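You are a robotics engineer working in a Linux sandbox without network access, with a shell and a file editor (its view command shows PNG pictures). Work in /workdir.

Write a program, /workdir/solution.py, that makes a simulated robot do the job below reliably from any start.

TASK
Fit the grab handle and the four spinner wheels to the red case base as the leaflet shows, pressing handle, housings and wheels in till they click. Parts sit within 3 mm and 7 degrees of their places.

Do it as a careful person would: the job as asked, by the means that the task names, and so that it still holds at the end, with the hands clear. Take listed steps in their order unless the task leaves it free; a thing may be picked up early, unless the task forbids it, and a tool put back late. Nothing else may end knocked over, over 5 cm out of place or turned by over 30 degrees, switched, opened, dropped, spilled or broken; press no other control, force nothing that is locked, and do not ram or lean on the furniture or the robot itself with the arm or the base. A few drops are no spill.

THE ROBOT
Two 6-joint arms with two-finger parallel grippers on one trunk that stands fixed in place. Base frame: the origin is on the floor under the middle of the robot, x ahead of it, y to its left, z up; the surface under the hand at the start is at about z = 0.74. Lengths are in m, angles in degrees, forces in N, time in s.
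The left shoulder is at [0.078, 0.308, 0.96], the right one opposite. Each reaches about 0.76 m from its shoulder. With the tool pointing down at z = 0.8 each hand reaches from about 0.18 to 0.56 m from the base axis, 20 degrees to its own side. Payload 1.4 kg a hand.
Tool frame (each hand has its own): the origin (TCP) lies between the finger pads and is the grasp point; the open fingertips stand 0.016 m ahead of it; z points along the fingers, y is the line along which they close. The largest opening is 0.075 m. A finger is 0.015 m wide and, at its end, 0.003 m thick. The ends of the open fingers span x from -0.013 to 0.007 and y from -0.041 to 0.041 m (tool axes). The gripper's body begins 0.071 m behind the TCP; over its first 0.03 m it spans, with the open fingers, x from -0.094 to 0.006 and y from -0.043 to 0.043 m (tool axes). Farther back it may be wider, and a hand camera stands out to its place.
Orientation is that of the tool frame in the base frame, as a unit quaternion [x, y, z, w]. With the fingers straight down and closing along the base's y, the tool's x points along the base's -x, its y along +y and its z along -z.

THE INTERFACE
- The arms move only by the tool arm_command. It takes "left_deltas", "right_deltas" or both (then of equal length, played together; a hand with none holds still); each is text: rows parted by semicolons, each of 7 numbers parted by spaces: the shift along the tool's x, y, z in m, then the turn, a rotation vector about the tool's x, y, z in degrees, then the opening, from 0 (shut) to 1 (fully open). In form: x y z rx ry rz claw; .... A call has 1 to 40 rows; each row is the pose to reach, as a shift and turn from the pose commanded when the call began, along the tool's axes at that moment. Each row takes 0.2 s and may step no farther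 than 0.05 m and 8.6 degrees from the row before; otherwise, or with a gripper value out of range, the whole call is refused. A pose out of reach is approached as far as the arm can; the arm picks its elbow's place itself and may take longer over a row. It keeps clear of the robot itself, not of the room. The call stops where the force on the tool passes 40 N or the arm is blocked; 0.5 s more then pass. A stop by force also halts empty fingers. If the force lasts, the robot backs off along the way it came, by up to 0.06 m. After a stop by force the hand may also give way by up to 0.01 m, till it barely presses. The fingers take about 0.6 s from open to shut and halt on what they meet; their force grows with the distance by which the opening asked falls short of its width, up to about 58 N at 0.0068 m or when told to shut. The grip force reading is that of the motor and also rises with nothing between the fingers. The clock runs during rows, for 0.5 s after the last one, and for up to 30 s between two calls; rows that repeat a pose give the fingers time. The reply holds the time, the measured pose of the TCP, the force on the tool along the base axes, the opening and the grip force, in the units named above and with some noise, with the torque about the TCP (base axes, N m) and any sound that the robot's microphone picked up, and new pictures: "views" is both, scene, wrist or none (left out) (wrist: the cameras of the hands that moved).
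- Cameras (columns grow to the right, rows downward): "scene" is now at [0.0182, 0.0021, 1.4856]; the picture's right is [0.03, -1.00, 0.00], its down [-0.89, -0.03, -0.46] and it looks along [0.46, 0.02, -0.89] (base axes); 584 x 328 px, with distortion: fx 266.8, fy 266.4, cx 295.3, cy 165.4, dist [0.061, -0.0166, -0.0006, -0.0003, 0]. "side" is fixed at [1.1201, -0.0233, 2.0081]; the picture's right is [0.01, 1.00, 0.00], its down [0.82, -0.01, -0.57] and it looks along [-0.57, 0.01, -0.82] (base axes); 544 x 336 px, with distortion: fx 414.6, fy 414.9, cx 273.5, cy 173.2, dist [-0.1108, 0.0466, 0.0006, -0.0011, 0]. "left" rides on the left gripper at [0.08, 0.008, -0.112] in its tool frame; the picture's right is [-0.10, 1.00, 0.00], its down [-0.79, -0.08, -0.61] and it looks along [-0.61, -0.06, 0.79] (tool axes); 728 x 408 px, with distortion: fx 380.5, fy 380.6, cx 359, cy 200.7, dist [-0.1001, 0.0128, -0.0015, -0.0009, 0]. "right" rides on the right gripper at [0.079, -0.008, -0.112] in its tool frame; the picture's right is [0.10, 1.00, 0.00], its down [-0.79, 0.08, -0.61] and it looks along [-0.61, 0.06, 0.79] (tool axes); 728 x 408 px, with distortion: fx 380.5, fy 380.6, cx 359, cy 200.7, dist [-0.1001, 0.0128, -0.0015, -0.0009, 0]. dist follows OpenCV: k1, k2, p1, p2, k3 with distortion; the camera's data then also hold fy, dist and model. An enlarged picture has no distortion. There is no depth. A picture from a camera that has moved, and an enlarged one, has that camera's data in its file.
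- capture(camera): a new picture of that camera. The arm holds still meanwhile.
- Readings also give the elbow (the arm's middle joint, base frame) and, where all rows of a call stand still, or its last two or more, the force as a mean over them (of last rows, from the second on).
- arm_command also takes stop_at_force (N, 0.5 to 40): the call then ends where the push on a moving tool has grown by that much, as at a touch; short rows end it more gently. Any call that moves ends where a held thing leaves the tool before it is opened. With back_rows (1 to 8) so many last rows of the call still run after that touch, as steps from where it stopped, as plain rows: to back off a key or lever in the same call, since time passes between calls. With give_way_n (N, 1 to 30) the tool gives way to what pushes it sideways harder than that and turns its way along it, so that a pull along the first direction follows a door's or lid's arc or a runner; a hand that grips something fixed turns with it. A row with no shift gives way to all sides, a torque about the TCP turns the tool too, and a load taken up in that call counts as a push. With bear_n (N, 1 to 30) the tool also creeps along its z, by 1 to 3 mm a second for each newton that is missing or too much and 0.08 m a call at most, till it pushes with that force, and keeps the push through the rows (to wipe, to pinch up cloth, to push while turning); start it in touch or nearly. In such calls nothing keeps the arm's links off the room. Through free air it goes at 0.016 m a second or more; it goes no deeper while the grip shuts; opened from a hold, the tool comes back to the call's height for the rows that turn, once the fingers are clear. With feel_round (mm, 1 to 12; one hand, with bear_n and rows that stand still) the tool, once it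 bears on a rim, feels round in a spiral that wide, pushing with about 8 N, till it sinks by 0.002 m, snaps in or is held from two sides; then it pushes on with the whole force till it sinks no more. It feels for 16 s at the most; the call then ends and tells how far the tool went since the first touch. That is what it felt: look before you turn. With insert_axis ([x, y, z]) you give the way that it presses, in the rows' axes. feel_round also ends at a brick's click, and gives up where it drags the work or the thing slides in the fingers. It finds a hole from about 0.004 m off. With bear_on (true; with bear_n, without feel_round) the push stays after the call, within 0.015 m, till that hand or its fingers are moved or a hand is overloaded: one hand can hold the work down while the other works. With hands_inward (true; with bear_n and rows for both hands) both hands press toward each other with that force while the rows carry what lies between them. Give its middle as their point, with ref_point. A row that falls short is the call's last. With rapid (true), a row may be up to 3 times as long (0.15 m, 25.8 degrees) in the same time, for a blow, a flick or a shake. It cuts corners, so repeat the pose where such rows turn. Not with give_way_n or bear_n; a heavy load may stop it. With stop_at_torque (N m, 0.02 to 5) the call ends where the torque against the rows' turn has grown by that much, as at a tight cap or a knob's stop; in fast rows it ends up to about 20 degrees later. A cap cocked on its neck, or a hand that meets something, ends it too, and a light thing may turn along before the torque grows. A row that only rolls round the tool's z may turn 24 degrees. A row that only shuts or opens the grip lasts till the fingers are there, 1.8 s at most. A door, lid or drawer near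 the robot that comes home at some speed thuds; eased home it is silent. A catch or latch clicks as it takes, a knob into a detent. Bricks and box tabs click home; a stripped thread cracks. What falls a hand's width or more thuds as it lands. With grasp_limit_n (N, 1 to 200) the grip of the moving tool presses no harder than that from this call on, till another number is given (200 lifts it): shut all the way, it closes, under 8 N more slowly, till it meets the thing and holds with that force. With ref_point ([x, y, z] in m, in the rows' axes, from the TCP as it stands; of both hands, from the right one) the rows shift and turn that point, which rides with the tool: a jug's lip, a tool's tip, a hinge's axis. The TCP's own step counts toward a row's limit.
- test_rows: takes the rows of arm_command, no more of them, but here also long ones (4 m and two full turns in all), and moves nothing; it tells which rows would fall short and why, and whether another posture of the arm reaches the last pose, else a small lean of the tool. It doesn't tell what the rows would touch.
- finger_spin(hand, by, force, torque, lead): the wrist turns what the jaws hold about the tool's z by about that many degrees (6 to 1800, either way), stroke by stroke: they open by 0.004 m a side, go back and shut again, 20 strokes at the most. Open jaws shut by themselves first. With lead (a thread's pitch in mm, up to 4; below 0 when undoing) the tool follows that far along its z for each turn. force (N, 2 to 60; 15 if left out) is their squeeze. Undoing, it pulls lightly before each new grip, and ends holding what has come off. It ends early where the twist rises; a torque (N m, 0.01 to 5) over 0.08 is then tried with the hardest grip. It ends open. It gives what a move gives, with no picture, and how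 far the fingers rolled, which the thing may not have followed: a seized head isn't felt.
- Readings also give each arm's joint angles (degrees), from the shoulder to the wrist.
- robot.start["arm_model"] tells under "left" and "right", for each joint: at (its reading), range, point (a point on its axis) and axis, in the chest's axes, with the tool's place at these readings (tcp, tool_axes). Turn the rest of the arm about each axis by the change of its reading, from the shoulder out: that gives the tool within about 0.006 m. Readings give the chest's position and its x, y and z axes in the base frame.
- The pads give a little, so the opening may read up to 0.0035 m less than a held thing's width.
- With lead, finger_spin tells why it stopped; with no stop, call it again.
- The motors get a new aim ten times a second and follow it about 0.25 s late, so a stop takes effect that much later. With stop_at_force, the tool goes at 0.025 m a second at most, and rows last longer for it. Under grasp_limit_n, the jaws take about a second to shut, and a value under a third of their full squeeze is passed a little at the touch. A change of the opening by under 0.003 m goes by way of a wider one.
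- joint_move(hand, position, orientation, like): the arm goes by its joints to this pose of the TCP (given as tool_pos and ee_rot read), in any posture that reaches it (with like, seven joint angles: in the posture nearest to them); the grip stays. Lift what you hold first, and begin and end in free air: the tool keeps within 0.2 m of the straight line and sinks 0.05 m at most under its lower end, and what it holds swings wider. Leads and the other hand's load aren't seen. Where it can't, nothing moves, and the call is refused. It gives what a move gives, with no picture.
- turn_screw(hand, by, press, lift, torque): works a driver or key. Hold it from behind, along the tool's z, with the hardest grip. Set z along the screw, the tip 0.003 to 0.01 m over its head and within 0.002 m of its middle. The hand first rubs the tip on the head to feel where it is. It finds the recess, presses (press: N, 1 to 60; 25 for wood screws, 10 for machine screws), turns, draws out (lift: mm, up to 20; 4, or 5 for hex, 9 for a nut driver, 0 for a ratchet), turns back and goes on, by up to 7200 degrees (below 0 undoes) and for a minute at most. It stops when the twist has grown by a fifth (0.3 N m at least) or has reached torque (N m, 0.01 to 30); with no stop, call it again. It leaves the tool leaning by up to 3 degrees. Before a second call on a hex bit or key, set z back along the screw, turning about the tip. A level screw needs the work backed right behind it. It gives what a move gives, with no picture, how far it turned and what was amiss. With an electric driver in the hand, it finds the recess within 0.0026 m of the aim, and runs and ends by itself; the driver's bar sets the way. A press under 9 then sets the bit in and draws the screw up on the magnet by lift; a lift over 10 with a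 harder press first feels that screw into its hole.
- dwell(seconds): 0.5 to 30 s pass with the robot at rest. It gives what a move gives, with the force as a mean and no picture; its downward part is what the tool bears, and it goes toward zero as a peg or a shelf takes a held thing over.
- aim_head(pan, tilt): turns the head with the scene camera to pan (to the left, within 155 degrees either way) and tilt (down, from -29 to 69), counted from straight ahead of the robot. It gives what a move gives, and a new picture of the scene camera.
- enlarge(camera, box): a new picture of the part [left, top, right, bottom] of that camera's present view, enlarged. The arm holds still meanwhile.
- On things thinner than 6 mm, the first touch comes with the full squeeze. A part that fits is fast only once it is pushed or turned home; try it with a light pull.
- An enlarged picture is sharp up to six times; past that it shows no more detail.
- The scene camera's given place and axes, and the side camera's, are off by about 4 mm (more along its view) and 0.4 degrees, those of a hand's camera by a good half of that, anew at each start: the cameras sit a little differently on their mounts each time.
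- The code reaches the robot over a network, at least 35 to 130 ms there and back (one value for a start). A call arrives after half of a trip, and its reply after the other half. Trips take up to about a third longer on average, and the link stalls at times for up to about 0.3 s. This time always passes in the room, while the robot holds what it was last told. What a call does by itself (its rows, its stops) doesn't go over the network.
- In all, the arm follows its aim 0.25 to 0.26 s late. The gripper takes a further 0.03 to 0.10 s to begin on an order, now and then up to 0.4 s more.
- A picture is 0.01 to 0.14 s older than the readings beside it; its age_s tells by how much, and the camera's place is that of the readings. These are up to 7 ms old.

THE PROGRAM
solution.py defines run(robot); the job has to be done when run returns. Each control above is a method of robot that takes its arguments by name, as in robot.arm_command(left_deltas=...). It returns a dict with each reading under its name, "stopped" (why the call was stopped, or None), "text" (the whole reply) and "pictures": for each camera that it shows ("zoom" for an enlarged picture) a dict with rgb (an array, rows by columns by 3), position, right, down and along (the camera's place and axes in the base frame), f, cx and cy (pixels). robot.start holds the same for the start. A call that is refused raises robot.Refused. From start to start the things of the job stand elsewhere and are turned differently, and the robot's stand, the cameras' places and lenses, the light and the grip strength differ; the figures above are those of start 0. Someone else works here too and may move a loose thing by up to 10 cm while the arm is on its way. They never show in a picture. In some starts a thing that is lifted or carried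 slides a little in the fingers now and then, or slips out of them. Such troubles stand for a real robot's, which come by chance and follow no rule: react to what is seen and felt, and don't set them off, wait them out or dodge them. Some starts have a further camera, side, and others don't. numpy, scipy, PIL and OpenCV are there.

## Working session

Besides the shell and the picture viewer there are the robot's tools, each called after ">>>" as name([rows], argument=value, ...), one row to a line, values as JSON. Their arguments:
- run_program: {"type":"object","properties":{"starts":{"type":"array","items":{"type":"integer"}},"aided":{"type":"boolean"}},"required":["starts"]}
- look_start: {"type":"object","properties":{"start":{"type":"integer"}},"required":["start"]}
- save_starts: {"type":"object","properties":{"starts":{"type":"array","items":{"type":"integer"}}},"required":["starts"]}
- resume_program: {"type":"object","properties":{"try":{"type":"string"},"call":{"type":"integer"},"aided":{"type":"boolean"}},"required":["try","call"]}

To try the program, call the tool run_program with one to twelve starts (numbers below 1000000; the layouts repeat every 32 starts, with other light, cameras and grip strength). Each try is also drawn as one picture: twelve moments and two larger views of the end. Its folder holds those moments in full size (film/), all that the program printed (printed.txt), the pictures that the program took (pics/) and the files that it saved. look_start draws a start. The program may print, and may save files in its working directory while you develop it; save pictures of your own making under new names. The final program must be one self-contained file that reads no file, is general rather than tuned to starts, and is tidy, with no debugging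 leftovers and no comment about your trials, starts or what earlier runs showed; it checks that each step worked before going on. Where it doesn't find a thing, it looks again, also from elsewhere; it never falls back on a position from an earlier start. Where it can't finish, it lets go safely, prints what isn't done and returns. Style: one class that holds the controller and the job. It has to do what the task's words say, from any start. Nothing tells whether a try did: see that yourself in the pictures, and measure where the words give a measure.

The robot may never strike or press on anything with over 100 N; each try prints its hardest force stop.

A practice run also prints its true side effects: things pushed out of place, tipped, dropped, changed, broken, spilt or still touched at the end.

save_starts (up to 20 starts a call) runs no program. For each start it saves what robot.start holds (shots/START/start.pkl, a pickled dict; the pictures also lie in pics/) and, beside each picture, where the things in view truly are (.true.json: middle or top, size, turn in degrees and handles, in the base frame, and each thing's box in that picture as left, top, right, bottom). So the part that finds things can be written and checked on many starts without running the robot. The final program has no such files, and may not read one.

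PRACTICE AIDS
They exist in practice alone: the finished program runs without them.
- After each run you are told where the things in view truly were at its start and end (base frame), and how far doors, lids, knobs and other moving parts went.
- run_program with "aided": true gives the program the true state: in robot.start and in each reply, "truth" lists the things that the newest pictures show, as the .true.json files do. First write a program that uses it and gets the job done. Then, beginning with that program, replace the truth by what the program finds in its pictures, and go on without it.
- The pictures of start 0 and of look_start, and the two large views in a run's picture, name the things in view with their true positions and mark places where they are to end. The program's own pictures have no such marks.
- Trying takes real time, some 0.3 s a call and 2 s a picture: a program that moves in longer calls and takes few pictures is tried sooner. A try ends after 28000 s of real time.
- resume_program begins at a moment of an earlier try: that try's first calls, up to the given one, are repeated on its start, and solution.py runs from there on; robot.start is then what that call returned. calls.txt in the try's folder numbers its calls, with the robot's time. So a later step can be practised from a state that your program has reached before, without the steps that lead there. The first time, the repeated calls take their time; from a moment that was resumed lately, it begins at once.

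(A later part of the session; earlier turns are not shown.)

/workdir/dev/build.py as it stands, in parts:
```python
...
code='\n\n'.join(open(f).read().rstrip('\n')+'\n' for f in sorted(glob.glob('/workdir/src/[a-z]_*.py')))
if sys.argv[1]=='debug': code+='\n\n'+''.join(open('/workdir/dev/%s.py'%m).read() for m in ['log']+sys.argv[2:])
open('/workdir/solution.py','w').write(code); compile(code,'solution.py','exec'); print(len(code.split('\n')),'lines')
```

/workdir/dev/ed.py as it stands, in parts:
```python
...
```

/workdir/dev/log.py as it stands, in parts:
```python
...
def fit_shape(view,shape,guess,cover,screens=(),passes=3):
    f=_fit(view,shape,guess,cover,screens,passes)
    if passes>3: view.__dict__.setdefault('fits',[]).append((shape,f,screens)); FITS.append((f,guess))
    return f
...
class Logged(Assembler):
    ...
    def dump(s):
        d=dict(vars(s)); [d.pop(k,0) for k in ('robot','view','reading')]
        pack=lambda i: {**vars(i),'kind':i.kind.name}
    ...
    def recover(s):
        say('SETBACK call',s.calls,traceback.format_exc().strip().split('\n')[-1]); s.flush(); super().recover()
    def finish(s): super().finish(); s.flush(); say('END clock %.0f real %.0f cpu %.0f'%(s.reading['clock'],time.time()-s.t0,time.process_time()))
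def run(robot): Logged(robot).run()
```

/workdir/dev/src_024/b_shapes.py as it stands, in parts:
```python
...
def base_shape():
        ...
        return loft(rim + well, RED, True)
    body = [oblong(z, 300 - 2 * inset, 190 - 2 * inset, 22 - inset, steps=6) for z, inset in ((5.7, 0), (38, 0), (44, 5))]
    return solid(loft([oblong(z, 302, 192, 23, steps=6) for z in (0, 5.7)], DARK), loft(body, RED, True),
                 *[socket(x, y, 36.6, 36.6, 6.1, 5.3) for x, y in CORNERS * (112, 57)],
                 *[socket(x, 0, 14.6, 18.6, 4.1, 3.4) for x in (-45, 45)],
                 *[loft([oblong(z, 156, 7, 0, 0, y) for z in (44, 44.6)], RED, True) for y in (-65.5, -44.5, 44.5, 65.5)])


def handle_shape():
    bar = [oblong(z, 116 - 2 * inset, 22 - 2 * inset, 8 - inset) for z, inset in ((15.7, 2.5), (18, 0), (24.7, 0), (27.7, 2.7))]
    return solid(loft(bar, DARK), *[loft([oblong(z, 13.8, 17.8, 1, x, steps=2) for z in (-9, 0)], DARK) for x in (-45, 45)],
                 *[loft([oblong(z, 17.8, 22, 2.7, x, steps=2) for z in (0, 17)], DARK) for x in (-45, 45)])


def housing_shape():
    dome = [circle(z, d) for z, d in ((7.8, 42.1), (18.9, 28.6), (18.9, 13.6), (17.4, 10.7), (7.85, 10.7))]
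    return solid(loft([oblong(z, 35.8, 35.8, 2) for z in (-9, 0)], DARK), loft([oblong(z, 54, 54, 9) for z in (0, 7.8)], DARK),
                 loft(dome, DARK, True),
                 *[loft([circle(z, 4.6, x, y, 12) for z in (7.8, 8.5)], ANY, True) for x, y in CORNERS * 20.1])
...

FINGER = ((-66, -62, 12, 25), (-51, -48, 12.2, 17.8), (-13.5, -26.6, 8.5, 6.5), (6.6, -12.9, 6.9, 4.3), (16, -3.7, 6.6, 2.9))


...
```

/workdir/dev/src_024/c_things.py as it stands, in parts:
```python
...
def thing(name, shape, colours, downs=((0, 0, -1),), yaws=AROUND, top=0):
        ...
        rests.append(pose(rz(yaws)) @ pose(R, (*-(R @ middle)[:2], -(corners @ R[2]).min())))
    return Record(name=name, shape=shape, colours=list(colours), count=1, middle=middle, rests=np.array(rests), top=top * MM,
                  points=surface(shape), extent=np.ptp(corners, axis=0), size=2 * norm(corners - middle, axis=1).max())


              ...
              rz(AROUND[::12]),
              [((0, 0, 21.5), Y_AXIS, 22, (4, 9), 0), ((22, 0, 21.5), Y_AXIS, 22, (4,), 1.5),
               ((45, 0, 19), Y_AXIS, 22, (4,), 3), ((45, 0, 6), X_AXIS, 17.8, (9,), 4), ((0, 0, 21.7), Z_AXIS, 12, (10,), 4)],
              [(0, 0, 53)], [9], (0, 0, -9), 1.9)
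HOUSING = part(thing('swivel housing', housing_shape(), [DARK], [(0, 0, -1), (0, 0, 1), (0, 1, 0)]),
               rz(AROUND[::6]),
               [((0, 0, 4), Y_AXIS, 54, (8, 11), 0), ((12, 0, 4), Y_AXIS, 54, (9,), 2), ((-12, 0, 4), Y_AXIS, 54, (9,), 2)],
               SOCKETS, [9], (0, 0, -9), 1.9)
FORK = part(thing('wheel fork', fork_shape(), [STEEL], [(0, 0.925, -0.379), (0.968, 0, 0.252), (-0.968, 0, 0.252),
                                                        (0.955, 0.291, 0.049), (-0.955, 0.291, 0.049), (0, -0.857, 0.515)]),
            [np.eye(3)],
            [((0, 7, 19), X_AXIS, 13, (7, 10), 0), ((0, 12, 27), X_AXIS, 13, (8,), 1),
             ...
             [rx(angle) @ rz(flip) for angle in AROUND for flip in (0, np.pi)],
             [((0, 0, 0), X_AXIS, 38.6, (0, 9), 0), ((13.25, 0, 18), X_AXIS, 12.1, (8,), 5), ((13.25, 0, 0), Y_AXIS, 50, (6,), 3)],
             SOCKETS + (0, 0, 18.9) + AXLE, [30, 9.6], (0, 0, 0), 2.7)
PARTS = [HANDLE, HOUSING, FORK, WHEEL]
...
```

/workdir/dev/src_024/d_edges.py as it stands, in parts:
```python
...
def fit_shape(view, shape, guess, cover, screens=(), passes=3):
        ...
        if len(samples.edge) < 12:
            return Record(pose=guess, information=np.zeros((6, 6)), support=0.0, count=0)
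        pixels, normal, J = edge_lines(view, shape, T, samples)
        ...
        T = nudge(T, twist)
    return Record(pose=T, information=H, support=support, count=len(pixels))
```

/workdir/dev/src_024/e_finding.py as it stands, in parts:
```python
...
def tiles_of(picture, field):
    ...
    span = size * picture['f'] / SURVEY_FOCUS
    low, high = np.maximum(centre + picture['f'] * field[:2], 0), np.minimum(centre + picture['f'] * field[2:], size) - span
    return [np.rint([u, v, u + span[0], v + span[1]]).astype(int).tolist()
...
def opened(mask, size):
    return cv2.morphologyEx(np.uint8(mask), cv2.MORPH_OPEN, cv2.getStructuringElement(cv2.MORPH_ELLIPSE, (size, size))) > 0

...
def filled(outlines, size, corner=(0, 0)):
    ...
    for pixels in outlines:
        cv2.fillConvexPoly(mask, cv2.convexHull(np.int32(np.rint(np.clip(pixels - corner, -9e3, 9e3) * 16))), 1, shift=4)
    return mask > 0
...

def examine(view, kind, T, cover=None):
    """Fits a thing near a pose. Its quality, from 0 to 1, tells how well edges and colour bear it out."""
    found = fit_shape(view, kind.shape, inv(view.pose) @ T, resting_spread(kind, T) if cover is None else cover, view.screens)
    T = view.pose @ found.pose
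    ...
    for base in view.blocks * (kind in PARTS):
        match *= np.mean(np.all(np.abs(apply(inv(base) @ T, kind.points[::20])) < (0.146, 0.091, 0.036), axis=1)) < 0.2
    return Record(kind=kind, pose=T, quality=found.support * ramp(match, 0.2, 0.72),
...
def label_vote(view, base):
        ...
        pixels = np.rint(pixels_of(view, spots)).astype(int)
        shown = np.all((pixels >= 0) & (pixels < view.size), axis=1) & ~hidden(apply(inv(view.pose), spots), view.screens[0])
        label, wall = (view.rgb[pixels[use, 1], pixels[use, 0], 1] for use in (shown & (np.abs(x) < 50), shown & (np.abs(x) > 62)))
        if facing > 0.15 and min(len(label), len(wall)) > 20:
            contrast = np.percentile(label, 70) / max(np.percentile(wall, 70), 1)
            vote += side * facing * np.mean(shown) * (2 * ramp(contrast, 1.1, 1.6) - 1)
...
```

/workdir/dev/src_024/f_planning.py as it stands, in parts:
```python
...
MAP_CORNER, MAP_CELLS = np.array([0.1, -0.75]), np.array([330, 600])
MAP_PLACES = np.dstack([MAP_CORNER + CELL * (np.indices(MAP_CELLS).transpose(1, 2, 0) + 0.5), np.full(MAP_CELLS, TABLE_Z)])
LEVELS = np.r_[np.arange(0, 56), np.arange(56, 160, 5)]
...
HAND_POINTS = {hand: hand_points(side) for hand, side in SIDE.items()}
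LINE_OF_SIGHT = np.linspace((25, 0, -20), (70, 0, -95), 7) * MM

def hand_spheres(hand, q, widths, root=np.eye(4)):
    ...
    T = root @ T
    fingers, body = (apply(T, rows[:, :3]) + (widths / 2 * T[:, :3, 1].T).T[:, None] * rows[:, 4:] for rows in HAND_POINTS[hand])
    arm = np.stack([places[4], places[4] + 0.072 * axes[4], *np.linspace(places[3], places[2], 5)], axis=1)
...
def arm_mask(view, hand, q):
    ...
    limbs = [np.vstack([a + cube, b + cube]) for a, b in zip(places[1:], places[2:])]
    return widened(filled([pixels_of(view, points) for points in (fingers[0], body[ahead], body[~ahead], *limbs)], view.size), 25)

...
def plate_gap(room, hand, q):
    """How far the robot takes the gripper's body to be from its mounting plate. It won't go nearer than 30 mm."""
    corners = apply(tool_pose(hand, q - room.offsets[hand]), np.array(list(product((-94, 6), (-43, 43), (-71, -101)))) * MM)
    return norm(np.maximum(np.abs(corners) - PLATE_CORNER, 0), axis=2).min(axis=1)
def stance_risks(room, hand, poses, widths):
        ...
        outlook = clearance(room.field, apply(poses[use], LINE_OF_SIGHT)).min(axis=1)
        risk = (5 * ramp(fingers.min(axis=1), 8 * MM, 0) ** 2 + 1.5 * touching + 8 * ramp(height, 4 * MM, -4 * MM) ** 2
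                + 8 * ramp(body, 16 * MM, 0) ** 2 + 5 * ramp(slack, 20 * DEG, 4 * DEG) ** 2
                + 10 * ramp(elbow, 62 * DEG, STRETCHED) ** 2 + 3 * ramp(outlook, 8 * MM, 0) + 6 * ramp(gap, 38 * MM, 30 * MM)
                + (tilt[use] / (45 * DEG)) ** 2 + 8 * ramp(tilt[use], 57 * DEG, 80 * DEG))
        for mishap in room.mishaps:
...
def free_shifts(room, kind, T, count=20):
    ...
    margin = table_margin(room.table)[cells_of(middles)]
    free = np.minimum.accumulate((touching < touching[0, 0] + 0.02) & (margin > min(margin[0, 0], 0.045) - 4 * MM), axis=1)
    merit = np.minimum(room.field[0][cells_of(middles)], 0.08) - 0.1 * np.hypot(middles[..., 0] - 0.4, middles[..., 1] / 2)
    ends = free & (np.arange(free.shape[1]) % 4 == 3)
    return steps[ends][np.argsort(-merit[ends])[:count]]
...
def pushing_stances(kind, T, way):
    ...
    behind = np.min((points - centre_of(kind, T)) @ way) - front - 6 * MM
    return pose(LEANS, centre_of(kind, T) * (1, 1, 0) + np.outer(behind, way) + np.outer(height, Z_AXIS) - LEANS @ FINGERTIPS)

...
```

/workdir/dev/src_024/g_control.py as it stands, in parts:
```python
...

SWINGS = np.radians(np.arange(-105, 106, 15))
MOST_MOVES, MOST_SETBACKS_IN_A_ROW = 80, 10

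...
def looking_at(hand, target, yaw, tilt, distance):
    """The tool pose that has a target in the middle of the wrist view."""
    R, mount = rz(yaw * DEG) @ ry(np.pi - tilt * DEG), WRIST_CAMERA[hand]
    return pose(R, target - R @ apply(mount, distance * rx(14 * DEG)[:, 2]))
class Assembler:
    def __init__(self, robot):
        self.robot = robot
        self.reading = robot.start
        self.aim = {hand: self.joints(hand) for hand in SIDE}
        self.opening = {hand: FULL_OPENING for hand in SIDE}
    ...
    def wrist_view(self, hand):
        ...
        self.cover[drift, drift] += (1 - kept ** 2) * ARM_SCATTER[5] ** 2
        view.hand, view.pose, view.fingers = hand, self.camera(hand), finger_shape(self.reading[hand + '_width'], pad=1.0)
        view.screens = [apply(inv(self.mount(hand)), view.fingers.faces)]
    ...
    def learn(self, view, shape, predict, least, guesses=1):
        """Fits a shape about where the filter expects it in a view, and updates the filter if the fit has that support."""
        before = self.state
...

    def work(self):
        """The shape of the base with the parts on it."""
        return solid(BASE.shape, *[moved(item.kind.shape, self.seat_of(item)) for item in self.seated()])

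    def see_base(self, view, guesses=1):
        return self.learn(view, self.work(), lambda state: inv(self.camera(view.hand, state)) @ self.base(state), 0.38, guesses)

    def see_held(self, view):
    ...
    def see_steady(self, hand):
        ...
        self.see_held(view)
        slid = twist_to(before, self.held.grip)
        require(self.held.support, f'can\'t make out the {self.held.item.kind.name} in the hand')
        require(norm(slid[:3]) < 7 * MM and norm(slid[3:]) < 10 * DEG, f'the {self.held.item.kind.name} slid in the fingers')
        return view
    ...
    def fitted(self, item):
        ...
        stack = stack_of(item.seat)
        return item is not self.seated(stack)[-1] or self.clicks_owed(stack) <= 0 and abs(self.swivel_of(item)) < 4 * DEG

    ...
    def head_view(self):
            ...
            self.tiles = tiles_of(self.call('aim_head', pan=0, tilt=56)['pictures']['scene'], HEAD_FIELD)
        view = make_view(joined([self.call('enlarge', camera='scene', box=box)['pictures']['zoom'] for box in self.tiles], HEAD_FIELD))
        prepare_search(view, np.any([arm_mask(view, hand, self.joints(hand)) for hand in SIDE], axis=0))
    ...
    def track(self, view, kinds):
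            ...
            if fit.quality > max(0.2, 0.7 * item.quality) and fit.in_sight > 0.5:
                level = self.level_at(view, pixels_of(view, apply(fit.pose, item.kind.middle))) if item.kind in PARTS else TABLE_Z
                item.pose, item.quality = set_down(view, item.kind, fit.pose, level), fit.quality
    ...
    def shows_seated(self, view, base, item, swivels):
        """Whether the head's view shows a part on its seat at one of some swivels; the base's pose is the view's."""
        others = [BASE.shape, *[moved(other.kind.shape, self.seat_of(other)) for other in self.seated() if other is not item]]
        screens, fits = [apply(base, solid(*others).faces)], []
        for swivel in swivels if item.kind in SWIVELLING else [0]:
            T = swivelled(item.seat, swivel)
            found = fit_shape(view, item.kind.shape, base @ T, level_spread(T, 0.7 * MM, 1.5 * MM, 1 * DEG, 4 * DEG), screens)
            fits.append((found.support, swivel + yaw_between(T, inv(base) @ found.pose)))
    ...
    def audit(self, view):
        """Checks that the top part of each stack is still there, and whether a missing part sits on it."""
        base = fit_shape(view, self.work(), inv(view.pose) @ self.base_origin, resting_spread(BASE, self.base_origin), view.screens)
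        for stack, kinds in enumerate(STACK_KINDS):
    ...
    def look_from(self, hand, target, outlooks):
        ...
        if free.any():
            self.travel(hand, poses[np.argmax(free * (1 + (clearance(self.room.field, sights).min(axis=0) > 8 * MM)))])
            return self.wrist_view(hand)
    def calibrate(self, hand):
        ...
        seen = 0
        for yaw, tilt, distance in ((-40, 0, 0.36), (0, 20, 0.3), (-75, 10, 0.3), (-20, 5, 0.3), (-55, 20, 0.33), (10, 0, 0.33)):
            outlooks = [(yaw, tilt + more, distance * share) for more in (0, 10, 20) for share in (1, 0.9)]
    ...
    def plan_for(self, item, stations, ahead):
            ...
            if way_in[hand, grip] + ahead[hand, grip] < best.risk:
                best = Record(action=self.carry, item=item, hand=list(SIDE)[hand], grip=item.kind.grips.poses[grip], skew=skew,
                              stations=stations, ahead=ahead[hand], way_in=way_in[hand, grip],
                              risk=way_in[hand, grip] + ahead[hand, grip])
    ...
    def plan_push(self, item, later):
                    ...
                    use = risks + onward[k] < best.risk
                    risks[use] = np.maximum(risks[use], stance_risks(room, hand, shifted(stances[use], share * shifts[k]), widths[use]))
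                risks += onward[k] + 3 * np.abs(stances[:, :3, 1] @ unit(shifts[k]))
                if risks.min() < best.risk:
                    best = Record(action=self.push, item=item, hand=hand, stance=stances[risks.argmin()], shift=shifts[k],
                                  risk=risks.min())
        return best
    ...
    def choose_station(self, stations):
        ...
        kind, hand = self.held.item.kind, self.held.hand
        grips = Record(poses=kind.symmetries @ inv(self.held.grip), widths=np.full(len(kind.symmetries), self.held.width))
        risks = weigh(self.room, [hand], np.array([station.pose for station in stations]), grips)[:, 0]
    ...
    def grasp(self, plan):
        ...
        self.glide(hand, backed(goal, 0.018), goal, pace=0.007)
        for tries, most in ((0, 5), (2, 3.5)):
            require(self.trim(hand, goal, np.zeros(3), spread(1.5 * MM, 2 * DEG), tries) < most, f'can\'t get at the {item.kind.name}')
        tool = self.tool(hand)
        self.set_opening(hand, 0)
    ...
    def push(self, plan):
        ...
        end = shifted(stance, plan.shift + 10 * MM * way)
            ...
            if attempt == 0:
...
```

```bash
cd /workdir && cat > /tmp/tidy.py <<'E'
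import sys; sys.path.insert(0,'/workdir/dev')
from ed import *
# shapes
sub('b',"""    body = [oblong(z, 300 - 2 * inset, 190 - 2 * inset, 22 - inset, steps=6) for z, inset in ((5.7, 0), (38, 0), (44, 5))]""",
"""    body = [oblong(z, 300 - 2 * inset, 190 - 2 * inset, 22 - inset, steps=6)
            for z, inset in ((5.7, 0), (38, 0), (44, 5))]""")
sub('b',"""                 *[loft([oblong(z, 156, 7, 0, 0, y) for z in (44, 44.6)], RED, True) for y in (-65.5, -44.5, 44.5, 65.5)])""",
"""                 *[loft([oblong(z, 156, 7, 0, 0, y) for z in (44, 44.6)], RED, True)
                   for y in (-65.5, -44.5, 44.5, 65.5)])""")
sub('b',"""    bar = [oblong(z, 116 - 2 * inset, 22 - 2 * inset, 8 - inset) for z, inset in ((15.7, 2.5), (18, 0), (24.7, 0), (27.7, 2.7))]
    return solid(loft(bar, DARK), *[loft(""","""    bar = [oblong(z, 116 - 2 * inset, 22 - 2 * inset, 8 - inset)
           for z, inset in ((15.7, 2.5), (18, 0), (24.7, 0), (27.7, 2.7))]
    return solid(loft(bar, DARK),
                 *[loft(""")
sub('b',"""for z in (-9, 0)], DARK), loft([oblong(z, 54, 54, 9) for z in (0, 7.8)], DARK),
                 loft(dome, DARK, True),""","""for z in (-9, 0)], DARK),
                 loft([oblong(z, 54, 54, 9) for z in (0, 7.8)], DARK), loft(dome, DARK, True),""")
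sub('b',"""FINGER = ((-66, -62, 12, 25), (-51, -48, 12.2, 17.8), (-13.5, -26.6, 8.5, 6.5), (6.6, -12.9, 6.9, 4.3), (16, -3.7, 6.6, 2.9))""",
"""FINGER = ((-66, -62, 12, 25), (-51, -48, 12.2, 17.8), (-13.5, -26.6, 8.5, 6.5), (6.6, -12.9, 6.9, 4.3),
          (16, -3.7, 6.6, 2.9))""")
# things
sub('c',"""rests=np.array(rests), top=top * MM,
                  points=surface(shape), extent=np.ptp(corners, axis=0), size=2 * norm(corners - middle, axis=1).max())""",
"""rests=np.array(rests),
                  top=top * MM, points=surface(shape), extent=np.ptp(corners, axis=0),
                  size=2 * norm(corners - middle, axis=1).max())""")
sub('c',"""              [((0, 0, 21.5), Y_AXIS, 22, (4, 9), 0), ((22, 0, 21.5), Y_AXIS, 22, (4,), 1.5),
               ((45, 0, 19), Y_AXIS, 22, (4,), 3), ((45, 0, 6), X_AXIS, 17.8, (9,), 4), ((0, 0, 21.7), Z_AXIS, 12, (10,), 4)],""",
"""              [((0, 0, 21.5), Y_AXIS, 22, (4, 9), 0), ((22, 0, 21.5), Y_AXIS, 22, (4,), 1.5),
               ((45, 0, 19), Y_AXIS, 22, (4,), 3), ((45, 0, 6), X_AXIS, 17.8, (9,), 4),
               ((0, 0, 21.7), Z_AXIS, 12, (10,), 4)],""")
sub('c',"""[((0, 0, 4), Y_AXIS, 54, (8, 11), 0), ((12, 0, 4), Y_AXIS, 54, (9,), 2), ((-12, 0, 4), Y_AXIS, 54, (9,), 2)],""",
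"""[((0, 0, 4), Y_AXIS, 54, (8, 11), 0), *[((x, 0, 4), Y_AXIS, 54, (9,), 2) for x in (12, -12)]],""")
sub('c',"""FORK = part(thing('wheel fork', fork_shape(), [STEEL], [(0, 0.925, -0.379), (0.968, 0, 0.252), (-0.968, 0, 0.252),
                                                        (0.955, 0.291, 0.049), (-0.955, 0.291, 0.049), (0, -0.857, 0.515)]),""",
"""FORK = part(thing('wheel fork', fork_shape(), [STEEL],
                  [(0, 0.925, -0.379), (0.968, 0, 0.252), (-0.968, 0, 0.252),
                   (0.955, 0.291, 0.049), (-0.955, 0.291, 0.049), (0, -0.857, 0.515)]),""")
sub('c',"""((13.25, 0, 18), X_AXIS, 12.1, (8,), 5), ((13.25, 0, 0), Y_AXIS, 50, (6,), 3)],""","""((13.25, 0, 18), X_AXIS, 12.1, (8,), 5),
              ((13.25, 0, 0), Y_AXIS, 50, (6,), 3)],""")
# edges
sub('d',", support=0.0, count=0)",", support=0.0)")
sub('d',", support=support, count=len(pixels))",", support=support)")
# finding
sub('e',"""    low, high = np.maximum(centre + picture['f'] * field[:2], 0), np.minimum(centre + picture['f'] * field[2:], size) - span""",
"""    low = np.maximum(centre + picture['f'] * field[:2], 0)
    high = np.minimum(centre + picture['f'] * field[2:], size) - span""")
sub('e',"""    return cv2.morphologyEx(np.uint8(mask), cv2.MORPH_OPEN, cv2.getStructuringElement(cv2.MORPH_ELLIPSE, (size, size))) > 0""",
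"""    disc = cv2.getStructuringElement(cv2.MORPH_ELLIPSE, (size, size))
    return cv2.morphologyEx(np.uint8(mask), cv2.MORPH_OPEN, disc) > 0""")
sub('e',"""        cv2.fillConvexPoly(mask, cv2.convexHull(np.int32(np.rint(np.clip(pixels - corner, -9e3, 9e3) * 16))), 1, shift=4)""",
"""        hull = cv2.convexHull(np.int32(np.rint(np.clip(pixels - corner, -9e3, 9e3) * 16)))
        cv2.fillConvexPoly(mask, hull, 1, shift=4)""")
sub('e',"def examine(view, kind, T, cover=None):","def examine(view, kind, T):")
sub('e',"resting_spread(kind, T) if cover is None else cover, view.screens)","resting_spread(kind, T), view.screens)")
sub('e',"""        match *= np.mean(np.all(np.abs(apply(inv(base) @ T, kind.points[::20])) < (0.146, 0.091, 0.036), axis=1)) < 0.2""",
"""        sunk = np.all(np.abs(apply(inv(base) @ T, kind.points[::20])) < (0.146, 0.091, 0.036), axis=1)
        match *= sunk.mean() < 0.2""")
sub('e',"""        shown = np.all((pixels >= 0) & (pixels < view.size), axis=1) & ~hidden(apply(inv(view.pose), spots), view.screens[0])
        label, wall = (view.rgb[pixels[use, 1], pixels[use, 0], 1] for use in (shown & (np.abs(x) < 50), shown & (np.abs(x) > 62)))""",
"""        shown = np.all((pixels >= 0) & (pixels < view.size), axis=1)
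        shown &= ~hidden(apply(inv(view.pose), spots), view.screens[0])
        label, wall = (view.rgb[pixels[use, 1], pixels[use, 0], 1]
                       for use in (shown & (np.abs(x) < 50), shown & (np.abs(x) > 62)))""")
# planning
sub('f',"""MAP_PLACES = np.dstack([MAP_CORNER + CELL * (np.indices(MAP_CELLS).transpose(1, 2, 0) + 0.5), np.full(MAP_CELLS, TABLE_Z)])""",
"""MAP_PLACES = np.dstack([MAP_CORNER + CELL * (np.dstack(np.indices(MAP_CELLS)) + 0.5), np.full(MAP_CELLS, TABLE_Z)])""")
sub('f',"""    fingers, body = (apply(T, rows[:, :3]) + (widths / 2 * T[:, :3, 1].T).T[:, None] * rows[:, 4:] for rows in HAND_POINTS[hand])""",
"""    half_opening = (widths / 2 * T[:, :3, 1].T).T[:, None]
    fingers, body = (apply(T, rows[:, :3]) + half_opening * rows[:, 4:] for rows in HAND_POINTS[hand])""")
sub('f',"""    return widened(filled([pixels_of(view, points) for points in (fingers[0], body[ahead], body[~ahead], *limbs)], view.size), 25)""",
"""    outlines = [pixels_of(view, points) for points in (fingers[0], body[ahead], body[~ahead], *limbs)]
    return widened(filled(outlines, view.size), 25)""")
sub('f',"""    corners = apply(tool_pose(hand, q - room.offsets[hand]), np.array(list(product((-94, 6), (-43, 43), (-71, -101)))) * MM)""",
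"""    corners = apply(tool_pose(hand, q - room.offsets[hand]), GRIPPER_BODY)""")
sub('f',"""LINE_OF_SIGHT =""","""GRIPPER_BODY = np.array(list(product((-94, 6), (-43, 43), (-71, -101)))) * MM
LINE_OF_SIGHT =""")
sub('f',"""        risk = (5 * ramp(fingers.min(axis=1), 8 * MM, 0) ** 2 + 1.5 * touching + 8 * ramp(height, 4 * MM, -4 * MM) ** 2
                + 8 * ramp(body, 16 * MM, 0) ** 2 + 5 * ramp(slack, 20 * DEG, 4 * DEG) ** 2
                + 10 * ramp(elbow, 62 * DEG, STRETCHED) ** 2 + 3 * ramp(outlook, 8 * MM, 0) + 6 * ramp(gap, 38 * MM, 30 * MM)
""","""        risk = (5 * ramp(fingers.min(axis=1), 8 * MM, 0) ** 2 + 1.5 * touching + 8 * ramp(height, 4 * MM, -4 * MM) ** 2
                + 8 * ramp(body, 16 * MM, 0) ** 2 + 6 * ramp(gap, 38 * MM, 30 * MM) + 3 * ramp(outlook, 8 * MM, 0)
                + 5 * ramp(slack, 20 * DEG, 4 * DEG) ** 2 + 10 * ramp(elbow, 62 * DEG, STRETCHED) ** 2
""")
sub('f',"""    free = np.minimum.accumulate((touching < touching[0, 0] + 0.02) & (margin > min(margin[0, 0], 0.045) - 4 * MM), axis=1)
    merit = np.minimum(room.field[0][cells_of(middles)], 0.08) - 0.1 * np.hypot(middles[..., 0] - 0.4, middles[..., 1] / 2)
    ends = free & (np.arange(free.shape[1]) % 4 == 3)""","""    free = (touching < touching[0, 0] + 0.02) & (margin > min(margin[0, 0], 0.045) - 4 * MM)
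    ends = np.minimum.accumulate(free, axis=1) & (np.arange(free.shape[1]) % 4 == 3)
    remoteness = np.hypot(middles[..., 0] - 0.4, middles[..., 1] / 2)
    merit = np.minimum(room.field[0][cells_of(middles)], 0.08) - 0.1 * remoteness""")
sub('f',"""    return pose(LEANS, centre_of(kind, T) * (1, 1, 0) + np.outer(behind, way) + np.outer(height, Z_AXIS) - LEANS @ FINGERTIPS)""",
"""    tips = centre_of(kind, T) * (1, 1, 0) + np.outer(behind, way) + np.outer(height, Z_AXIS)
    return pose(LEANS, tips - LEANS @ FINGERTIPS)""")
# control
sub('g',"""        view.hand, view.pose, view.fingers = hand, self.camera(hand), finger_shape(self.reading[hand + '_width'], pad=1.0)""",
"""        view.hand, view.pose = hand, self.camera(hand)
        view.fingers = finger_shape(self.reading[hand + '_width'], pad=1.0)""")
sub('g','''"""Fits a shape about where the filter expects it in a view, and updates the filter if the fit has that support."""''',
'''"""Fits a shape about where the filter expects it in a view; updates the filter if the fit has that support."""''')
sub('g',"""        return self.learn(view, self.work(), lambda state: inv(self.camera(view.hand, state)) @ self.base(state), 0.38, guesses)""",
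"""        return self.learn(view, self.work(), lambda state: inv(self.camera(view.hand, state)) @ self.base(state),
                          0.38, guesses)""")
sub('g',"""        slid = twist_to(before, self.held.grip)
        require(self.held.support, f'can\\'t make out the {self.held.item.kind.name} in the hand')
        require(norm(slid[:3]) < 7 * MM and norm(slid[3:]) < 10 * DEG, f'the {self.held.item.kind.name} slid in the fingers')""",
"""        slid, name = twist_to(before, self.held.grip), self.held.item.kind.name
        require(self.held.support, f'can\\'t make out the {name} in the hand')
        require(norm(slid[:3]) < 7 * MM and norm(slid[3:]) < 10 * DEG, f'the {name} slid in the fingers')""")
sub('g',"""        return item is not self.seated(stack)[-1] or self.clicks_owed(stack) <= 0 and abs(self.swivel_of(item)) < 4 * DEG""",
"""        home = self.clicks_owed(stack) <= 0 and abs(self.swivel_of(item)) < 4 * DEG
        return home or item is not self.seated(stack)[-1]""")
sub('g',"""        view = make_view(joined([self.call('enlarge', camera='scene', box=box)['pictures']['zoom'] for box in self.tiles], HEAD_FIELD))""",
"""        pictures = [self.call('enlarge', camera='scene', box=box)['pictures']['zoom'] for box in self.tiles]
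        view = make_view(joined(pictures, HEAD_FIELD))""")
sub('g',"""                level = self.level_at(view, pixels_of(view, apply(fit.pose, item.kind.middle))) if item.kind in PARTS else TABLE_Z""",
"""                pixel = pixels_of(view, apply(fit.pose, item.kind.middle))
                level = self.level_at(view, pixel) if item.kind in PARTS else TABLE_Z""")
sub('g',"""        others = [BASE.shape, *[moved(other.kind.shape, self.seat_of(other)) for other in self.seated() if other is not item]]
        screens, fits = [apply(base, solid(*others).faces)], []""","""        screens, fits = [apply(base, self.work(leaving=item).faces)], []""")
sub('g','''    def work(self):
        """The shape of the base with the parts on it."""
        return solid(BASE.shape, *[moved(item.kind.shape, self.seat_of(item)) for item in self.seated()])''',
'''    def work(self, leaving=None):
        """The shape of the base with the parts on it, or with all but one."""
        parts = [moved(item.kind.shape, self.seat_of(item)) for item in self.seated() if item is not leaving]
        return solid(BASE.shape, *parts)''')
sub('g',"""            found = fit_shape(view, item.kind.shape, base @ T, level_spread(T, 0.7 * MM, 1.5 * MM, 1 * DEG, 4 * DEG), screens)""",
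"""            cover = level_spread(T, 0.7 * MM, 1.5 * MM, 1 * DEG, 4 * DEG)
            found = fit_shape(view, item.kind.shape, base @ T, cover, screens)""")
sub('g',"""        base = fit_shape(view, self.work(), inv(view.pose) @ self.base_origin, resting_spread(BASE, self.base_origin), view.screens)""",
"""        cover = resting_spread(BASE, self.base_origin)
        base = fit_shape(view, self.work(), inv(view.pose) @ self.base_origin, cover, view.screens)""")
sub('g',"""            self.travel(hand, poses[np.argmax(free * (1 + (clearance(self.room.field, sights).min(axis=0) > 8 * MM)))])""",
"""            clear = clearance(self.room.field, sights).min(axis=0) > 8 * MM
            self.travel(hand, poses[np.argmax(free * (1 + clear))])""")
sub('g',"""        for yaw, tilt, distance in ((-40, 0, 0.36), (0, 20, 0.3), (-75, 10, 0.3), (-20, 5, 0.3), (-55, 20, 0.33), (10, 0, 0.33)):""",
"""        for yaw, tilt, distance in BASE_OUTLOOKS:""")
sub('g',"""SWINGS = np.radians""","""BASE_OUTLOOKS = ((-40, 0, 0.36), (0, 20, 0.3), (-75, 10, 0.3), (-20, 5, 0.3), (-55, 20, 0.33), (10, 0, 0.33))
SWINGS = np.radians""")
sub('g',"""                best = Record(action=self.carry, item=item, hand=list(SIDE)[hand], grip=item.kind.grips.poses[grip], skew=skew,
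                              stations=stations, ahead=ahead[hand], way_in=way_in[hand, grip],""",
"""                best = Record(action=self.carry, item=item, hand=list(SIDE)[hand], grip=item.kind.grips.poses[grip],
                              skew=skew, stations=stations, ahead=ahead[hand], way_in=way_in[hand, grip],""")
sub('g',"""                    risks[use] = np.maximum(risks[use], stance_risks(room, hand, shifted(stances[use], share * shifts[k]), widths[use]))""",
"""                    under_way = shifted(stances[use], share * shifts[k])
                    risks[use] = np.maximum(risks[use], stance_risks(room, hand, under_way, widths[use]))""")
sub('g',"""stance=stances[risks.argmin()], shift=shifts[k],
                                  risk=risks.min())""","""stance=stances[risks.argmin()],
                                  shift=shifts[k], risk=risks.min())""")
sub('g',"""        grips = Record(poses=kind.symmetries @ inv(self.held.grip), widths=np.full(len(kind.symmetries), self.held.width))""",
"""        poses = kind.symmetries @ inv(self.held.grip)
        grips = Record(poses=poses, widths=np.full(len(poses), self.held.width))""")
sub('g',"""        for tries, most in ((0, 5), (2, 3.5)):
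            require(self.trim(hand, goal, np.zeros(3), spread(1.5 * MM, 2 * DEG), tries) < most, f'can\\'t get at the {item.kind.name}')
""","""        arrived = all(self.trim(hand, goal, np.zeros(3), spread(1.5 * MM, 2 * DEG), tries) < most
                      for tries, most in ((0, 5), (2, 3.5)))
        self.room.mishaps += [self.stance] * (not arrived)
        require(arrived, f'can\\'t get at the {item.kind.name}')
""")
sub('g',"""        require(self.trim(hand, stance, FINGERTIPS, spread(2 * MM, 4 * DEG), 2) < 3.5, f'can\\'t get behind the {item.kind.name}')""",
"""        miss = self.trim(hand, stance, FINGERTIPS, spread(2 * MM, 4 * DEG), 2)
        require(miss < 3.5, f'can\\'t get behind the {item.kind.name}')""")
sub('g','''        """Lines the held part up over a mouth and dips it in by the shoulder alone, which keeps the other joints from slipping."""
        hand, tip = self.held.hand, self.held.item.kind.tip''','''        """Lines the held part up over a mouth and dips it in by the shoulder alone, so that no other joint slips."""
        hand, kind = self.held.hand, self.held.item.kind''')
sub('g',"point, goal = apply(self.held.grip, tip),","point, goal = apply(self.held.grip, kind.tip),")
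sub('g',"spread(0.35 * self.held.item.kind.catch,","spread(0.35 * kind.catch,")
sub('g',"f'the {self.held.item.kind.name} is held up on its way in')","f'the {kind.name} is held up on its way in')")
sub('g',"MOST_MOVES, MOST_SETBACKS_IN_A_ROW = 80, 10","MOST_MOVES, MOST_SETBACKS_IN_A_ROW = 110, 14")
sub('g',"""        self.robot = robot
""","""        self.robot = robot
        self.troubles = (RuntimeError, ValueError, robot.Refused)
""")
sub('g',"except (RuntimeError, self.robot.Refused) as trouble","except self.troubles as trouble")
sub('g',"suppress(RuntimeError, self.robot.Refused)","suppress(*self.troubles)",0)
sub('/workdir/dev/log.py',"    f=_fit(view,shape,guess,cover,screens,passes)\n","    f=_fit(view,shape,guess,cover,screens,passes); f.count=len(edge_samples(view,shape,f.pose,screens).edge) if passes>3 else 0\n")
sub('/workdir/dev/log.py',"for k in ('robot','view','reading')","for k in ('robot','view','reading','troubles')")
sub('/workdir/dev/log.py',"say('SETBACK call',s.calls,traceback.format_exc().strip().split('\\n')[-1]);","tb=traceback.format_exc().strip(); say('SETBACK call',s.calls,tb.split('\\n')[-1],'' if 'RuntimeError' in tb else '\\n'+tb);")
E
python3 /tmp/tidy.py; awk 'length>120 {print FILENAME":"FNR": "$0}' src/*.py; python3 dev/unused.py; grep -n "examine(" src/*.py dev/*.py | cut -c1-150; python3 dev/build.py debug
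```

```text
src/g_control.py:486:         poses = np.array([looking_at(hand, target, yaw * SIDE[hand], tilt, distance) for yaw, tilt, distance in outlooks])
unused def __init__
src/e_finding.py:165:def examine(view, kind, T):
src/e_finding.py:201:                    best = max(best, examine(view, guess.kind, guess.pose), key=lambda fit: fit.quality)
src/g_control.py:391:            fit = examine(view, item.kind, item.pose)
dev/a2.py:14:        gs=likely_poses(v,kind,merit,blob,TABLE_Z); fs=[examine(v,kind,g.pose) for g in gs]
dev/d2.py:14:        T=shifted(truepose(o,FORK),off); f=examine(v,FORK,T); print(n,o['centre'],f.quality,f.match,twist_to(T,f.pose)*np.r_[[1e3]*3,[57.
2150 lines
```

```bash
cd /workdir && python3 - <<'E'
import sys; sys.path.insert(0,'/workdir/dev')
from ed import *
sub('g',"""        poses = np.array([looking_at(hand, target, yaw * SIDE[hand], tilt, distance) for yaw, tilt, distance in outlooks])""",
"""        poses = np.array([looking_at(hand, target, *outlook) for outlook in outlooks])""")
sub('g','''    """The tool pose that has a target in the middle of the wrist view."""
    R, mount = rz(yaw * DEG) @ ry''','''    """The tool pose that has a target in the middle of the wrist view; yaw counts toward the hand's own side."""
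    R, mount = rz(yaw * SIDE[hand] * DEG) @ ry''')
E
ls runs/023_start15/state* | head; python3 dev/brief.py 023 15 | cut -c1-400; dev/resume.sh 023_start15 79 4
```

```text
runs/023_start15/state0011.pk
runs/023_start15/state0033.pk
runs/023_start15/state0079.pk
runs/023_start15/state0089.pk
runs/023_start15/state0099.pk
runs/023_start15/state0109.pk
runs/023_start15/state0119.pk
runs/023_start15/state0129.pk
runs/023_start15/state0139.pk
runs/023_start15/state0149.pk
023_start15 | har sk77 (0.46,-0.38) r9 !!83 no grab handle is in sight and within reach !!93 no grab handle is in sight and within reach !!103 no grab handle is in sight and within reach !!113 no grab handle is in sight and within reach !!123 no grab handle is in sight and within reach !!133 no grab handle is in sight and within reach !!143 no grab handle is in sight and within reach !!153 no grab

2161 lines
```

>>> resume_program(try="023_start15", call=79)

```text
start 15: the program ran to its end; ended at 310 s after 160 calls; force stops 0; side effects: none; picture: runs/025_start15/film.png
truly, at the start (base frame, m): red case base middle [0.359, 0.013, 0.767], turned 8.0 degrees; wheel fork middle [0.581, 0.457, 0.754], turned -22.0 degrees; wheel fork middle [0.406, 0.47, 0.754], turned -85.0 degrees; wheel fork middle [0.188, 0.487, 0.754], turned 21.0 degrees; wheel fork middle [0.347, 0.363, 0.754], turned -105.0 degrees; swivel housing middle [0.21, 0.215, 0.754], turned 89.0 degrees; twin wheel middle [0.236, -0.184, 0.765], turned 173.0 degrees; swivel housing middle [0.26, 0.289, 0.754], turned 170.0 degrees; twin wheel middle [0.225, -0.332, 0.765], turned -135.0 degrees; swivel housing middle [0.351, 0.183, 0.754], turned -8.0 degrees; twin wheel middle [0.296, -0.12, 0.765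], turned 21.0 degrees; swivel housing middle [0.627, 0.351, 0.754], turned -53.0 degrees; twin wheel middle [0.605, -0.211, 0.765], turned -107.0 degrees; grab handle middle [0.459, -0.378, 0.758], turned -138.0 degrees; fork stand middle [0.45, 0.305, 0.752], turned -90.0 degrees; wheel stand middle [0.413, -0.216, 0.745], turned -80.0 degrees
truly, at the end (base frame, m): red case base middle [0.358, 0.014, 0.767], turned 8.0 degrees; wheel fork middle [0.581, 0.457, 0.754], turned -22.0 degrees; wheel fork middle [0.406, 0.47, 0.754], turned -85.0 degrees; wheel fork middle [0.188, 0.487, 0.754], turned 21.0 degrees; wheel fork middle [0.347, 0.363, 0.754], turned -105.0 degrees; swivel housing middle [0.21, 0.215, 0.754], turned 89.0 degrees; twin wheel middle [0.236, -0.184, 0.765], turned 173.0 degrees; swivel housing middle [0.461, 0.086, 0.798], turned 8.0 degrees; twin wheel middle [0.225, -0.332, 0.765], turned -135.0 degrees; swivel housing middle [0.477, -0.027, 0.798], turned 8.0 degrees; twin wheel middle [0.296, -0.12, 0.765], turned 21.0 degrees; swivel housing middle [0.627, 0.351, 0.754], turned -53.0 degrees; twin wheel middle [0.605, -0.211, 0.765], turned -107.0 degrees; grab handle middle [0.358, 0.014, 0.803], turned -172.0 degrees; fork stand middle [0.45, 0.305, 0.752], turned -90.0 degrees; wheel stand middle [0.413, -0.216, 0.745], turned -80.0 degrees
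Setback: the grab handle isn't where it was
Not fitted: 2 x swivel housing, 4 x wheel fork, 4 x twin wheel
```

```bash
cd /workdir && python3 dev/build.py debug && df -h /workdir | tail -1
```

```text
2150 lines
/dev/vda        252G  5.3G   76G   7% /
```

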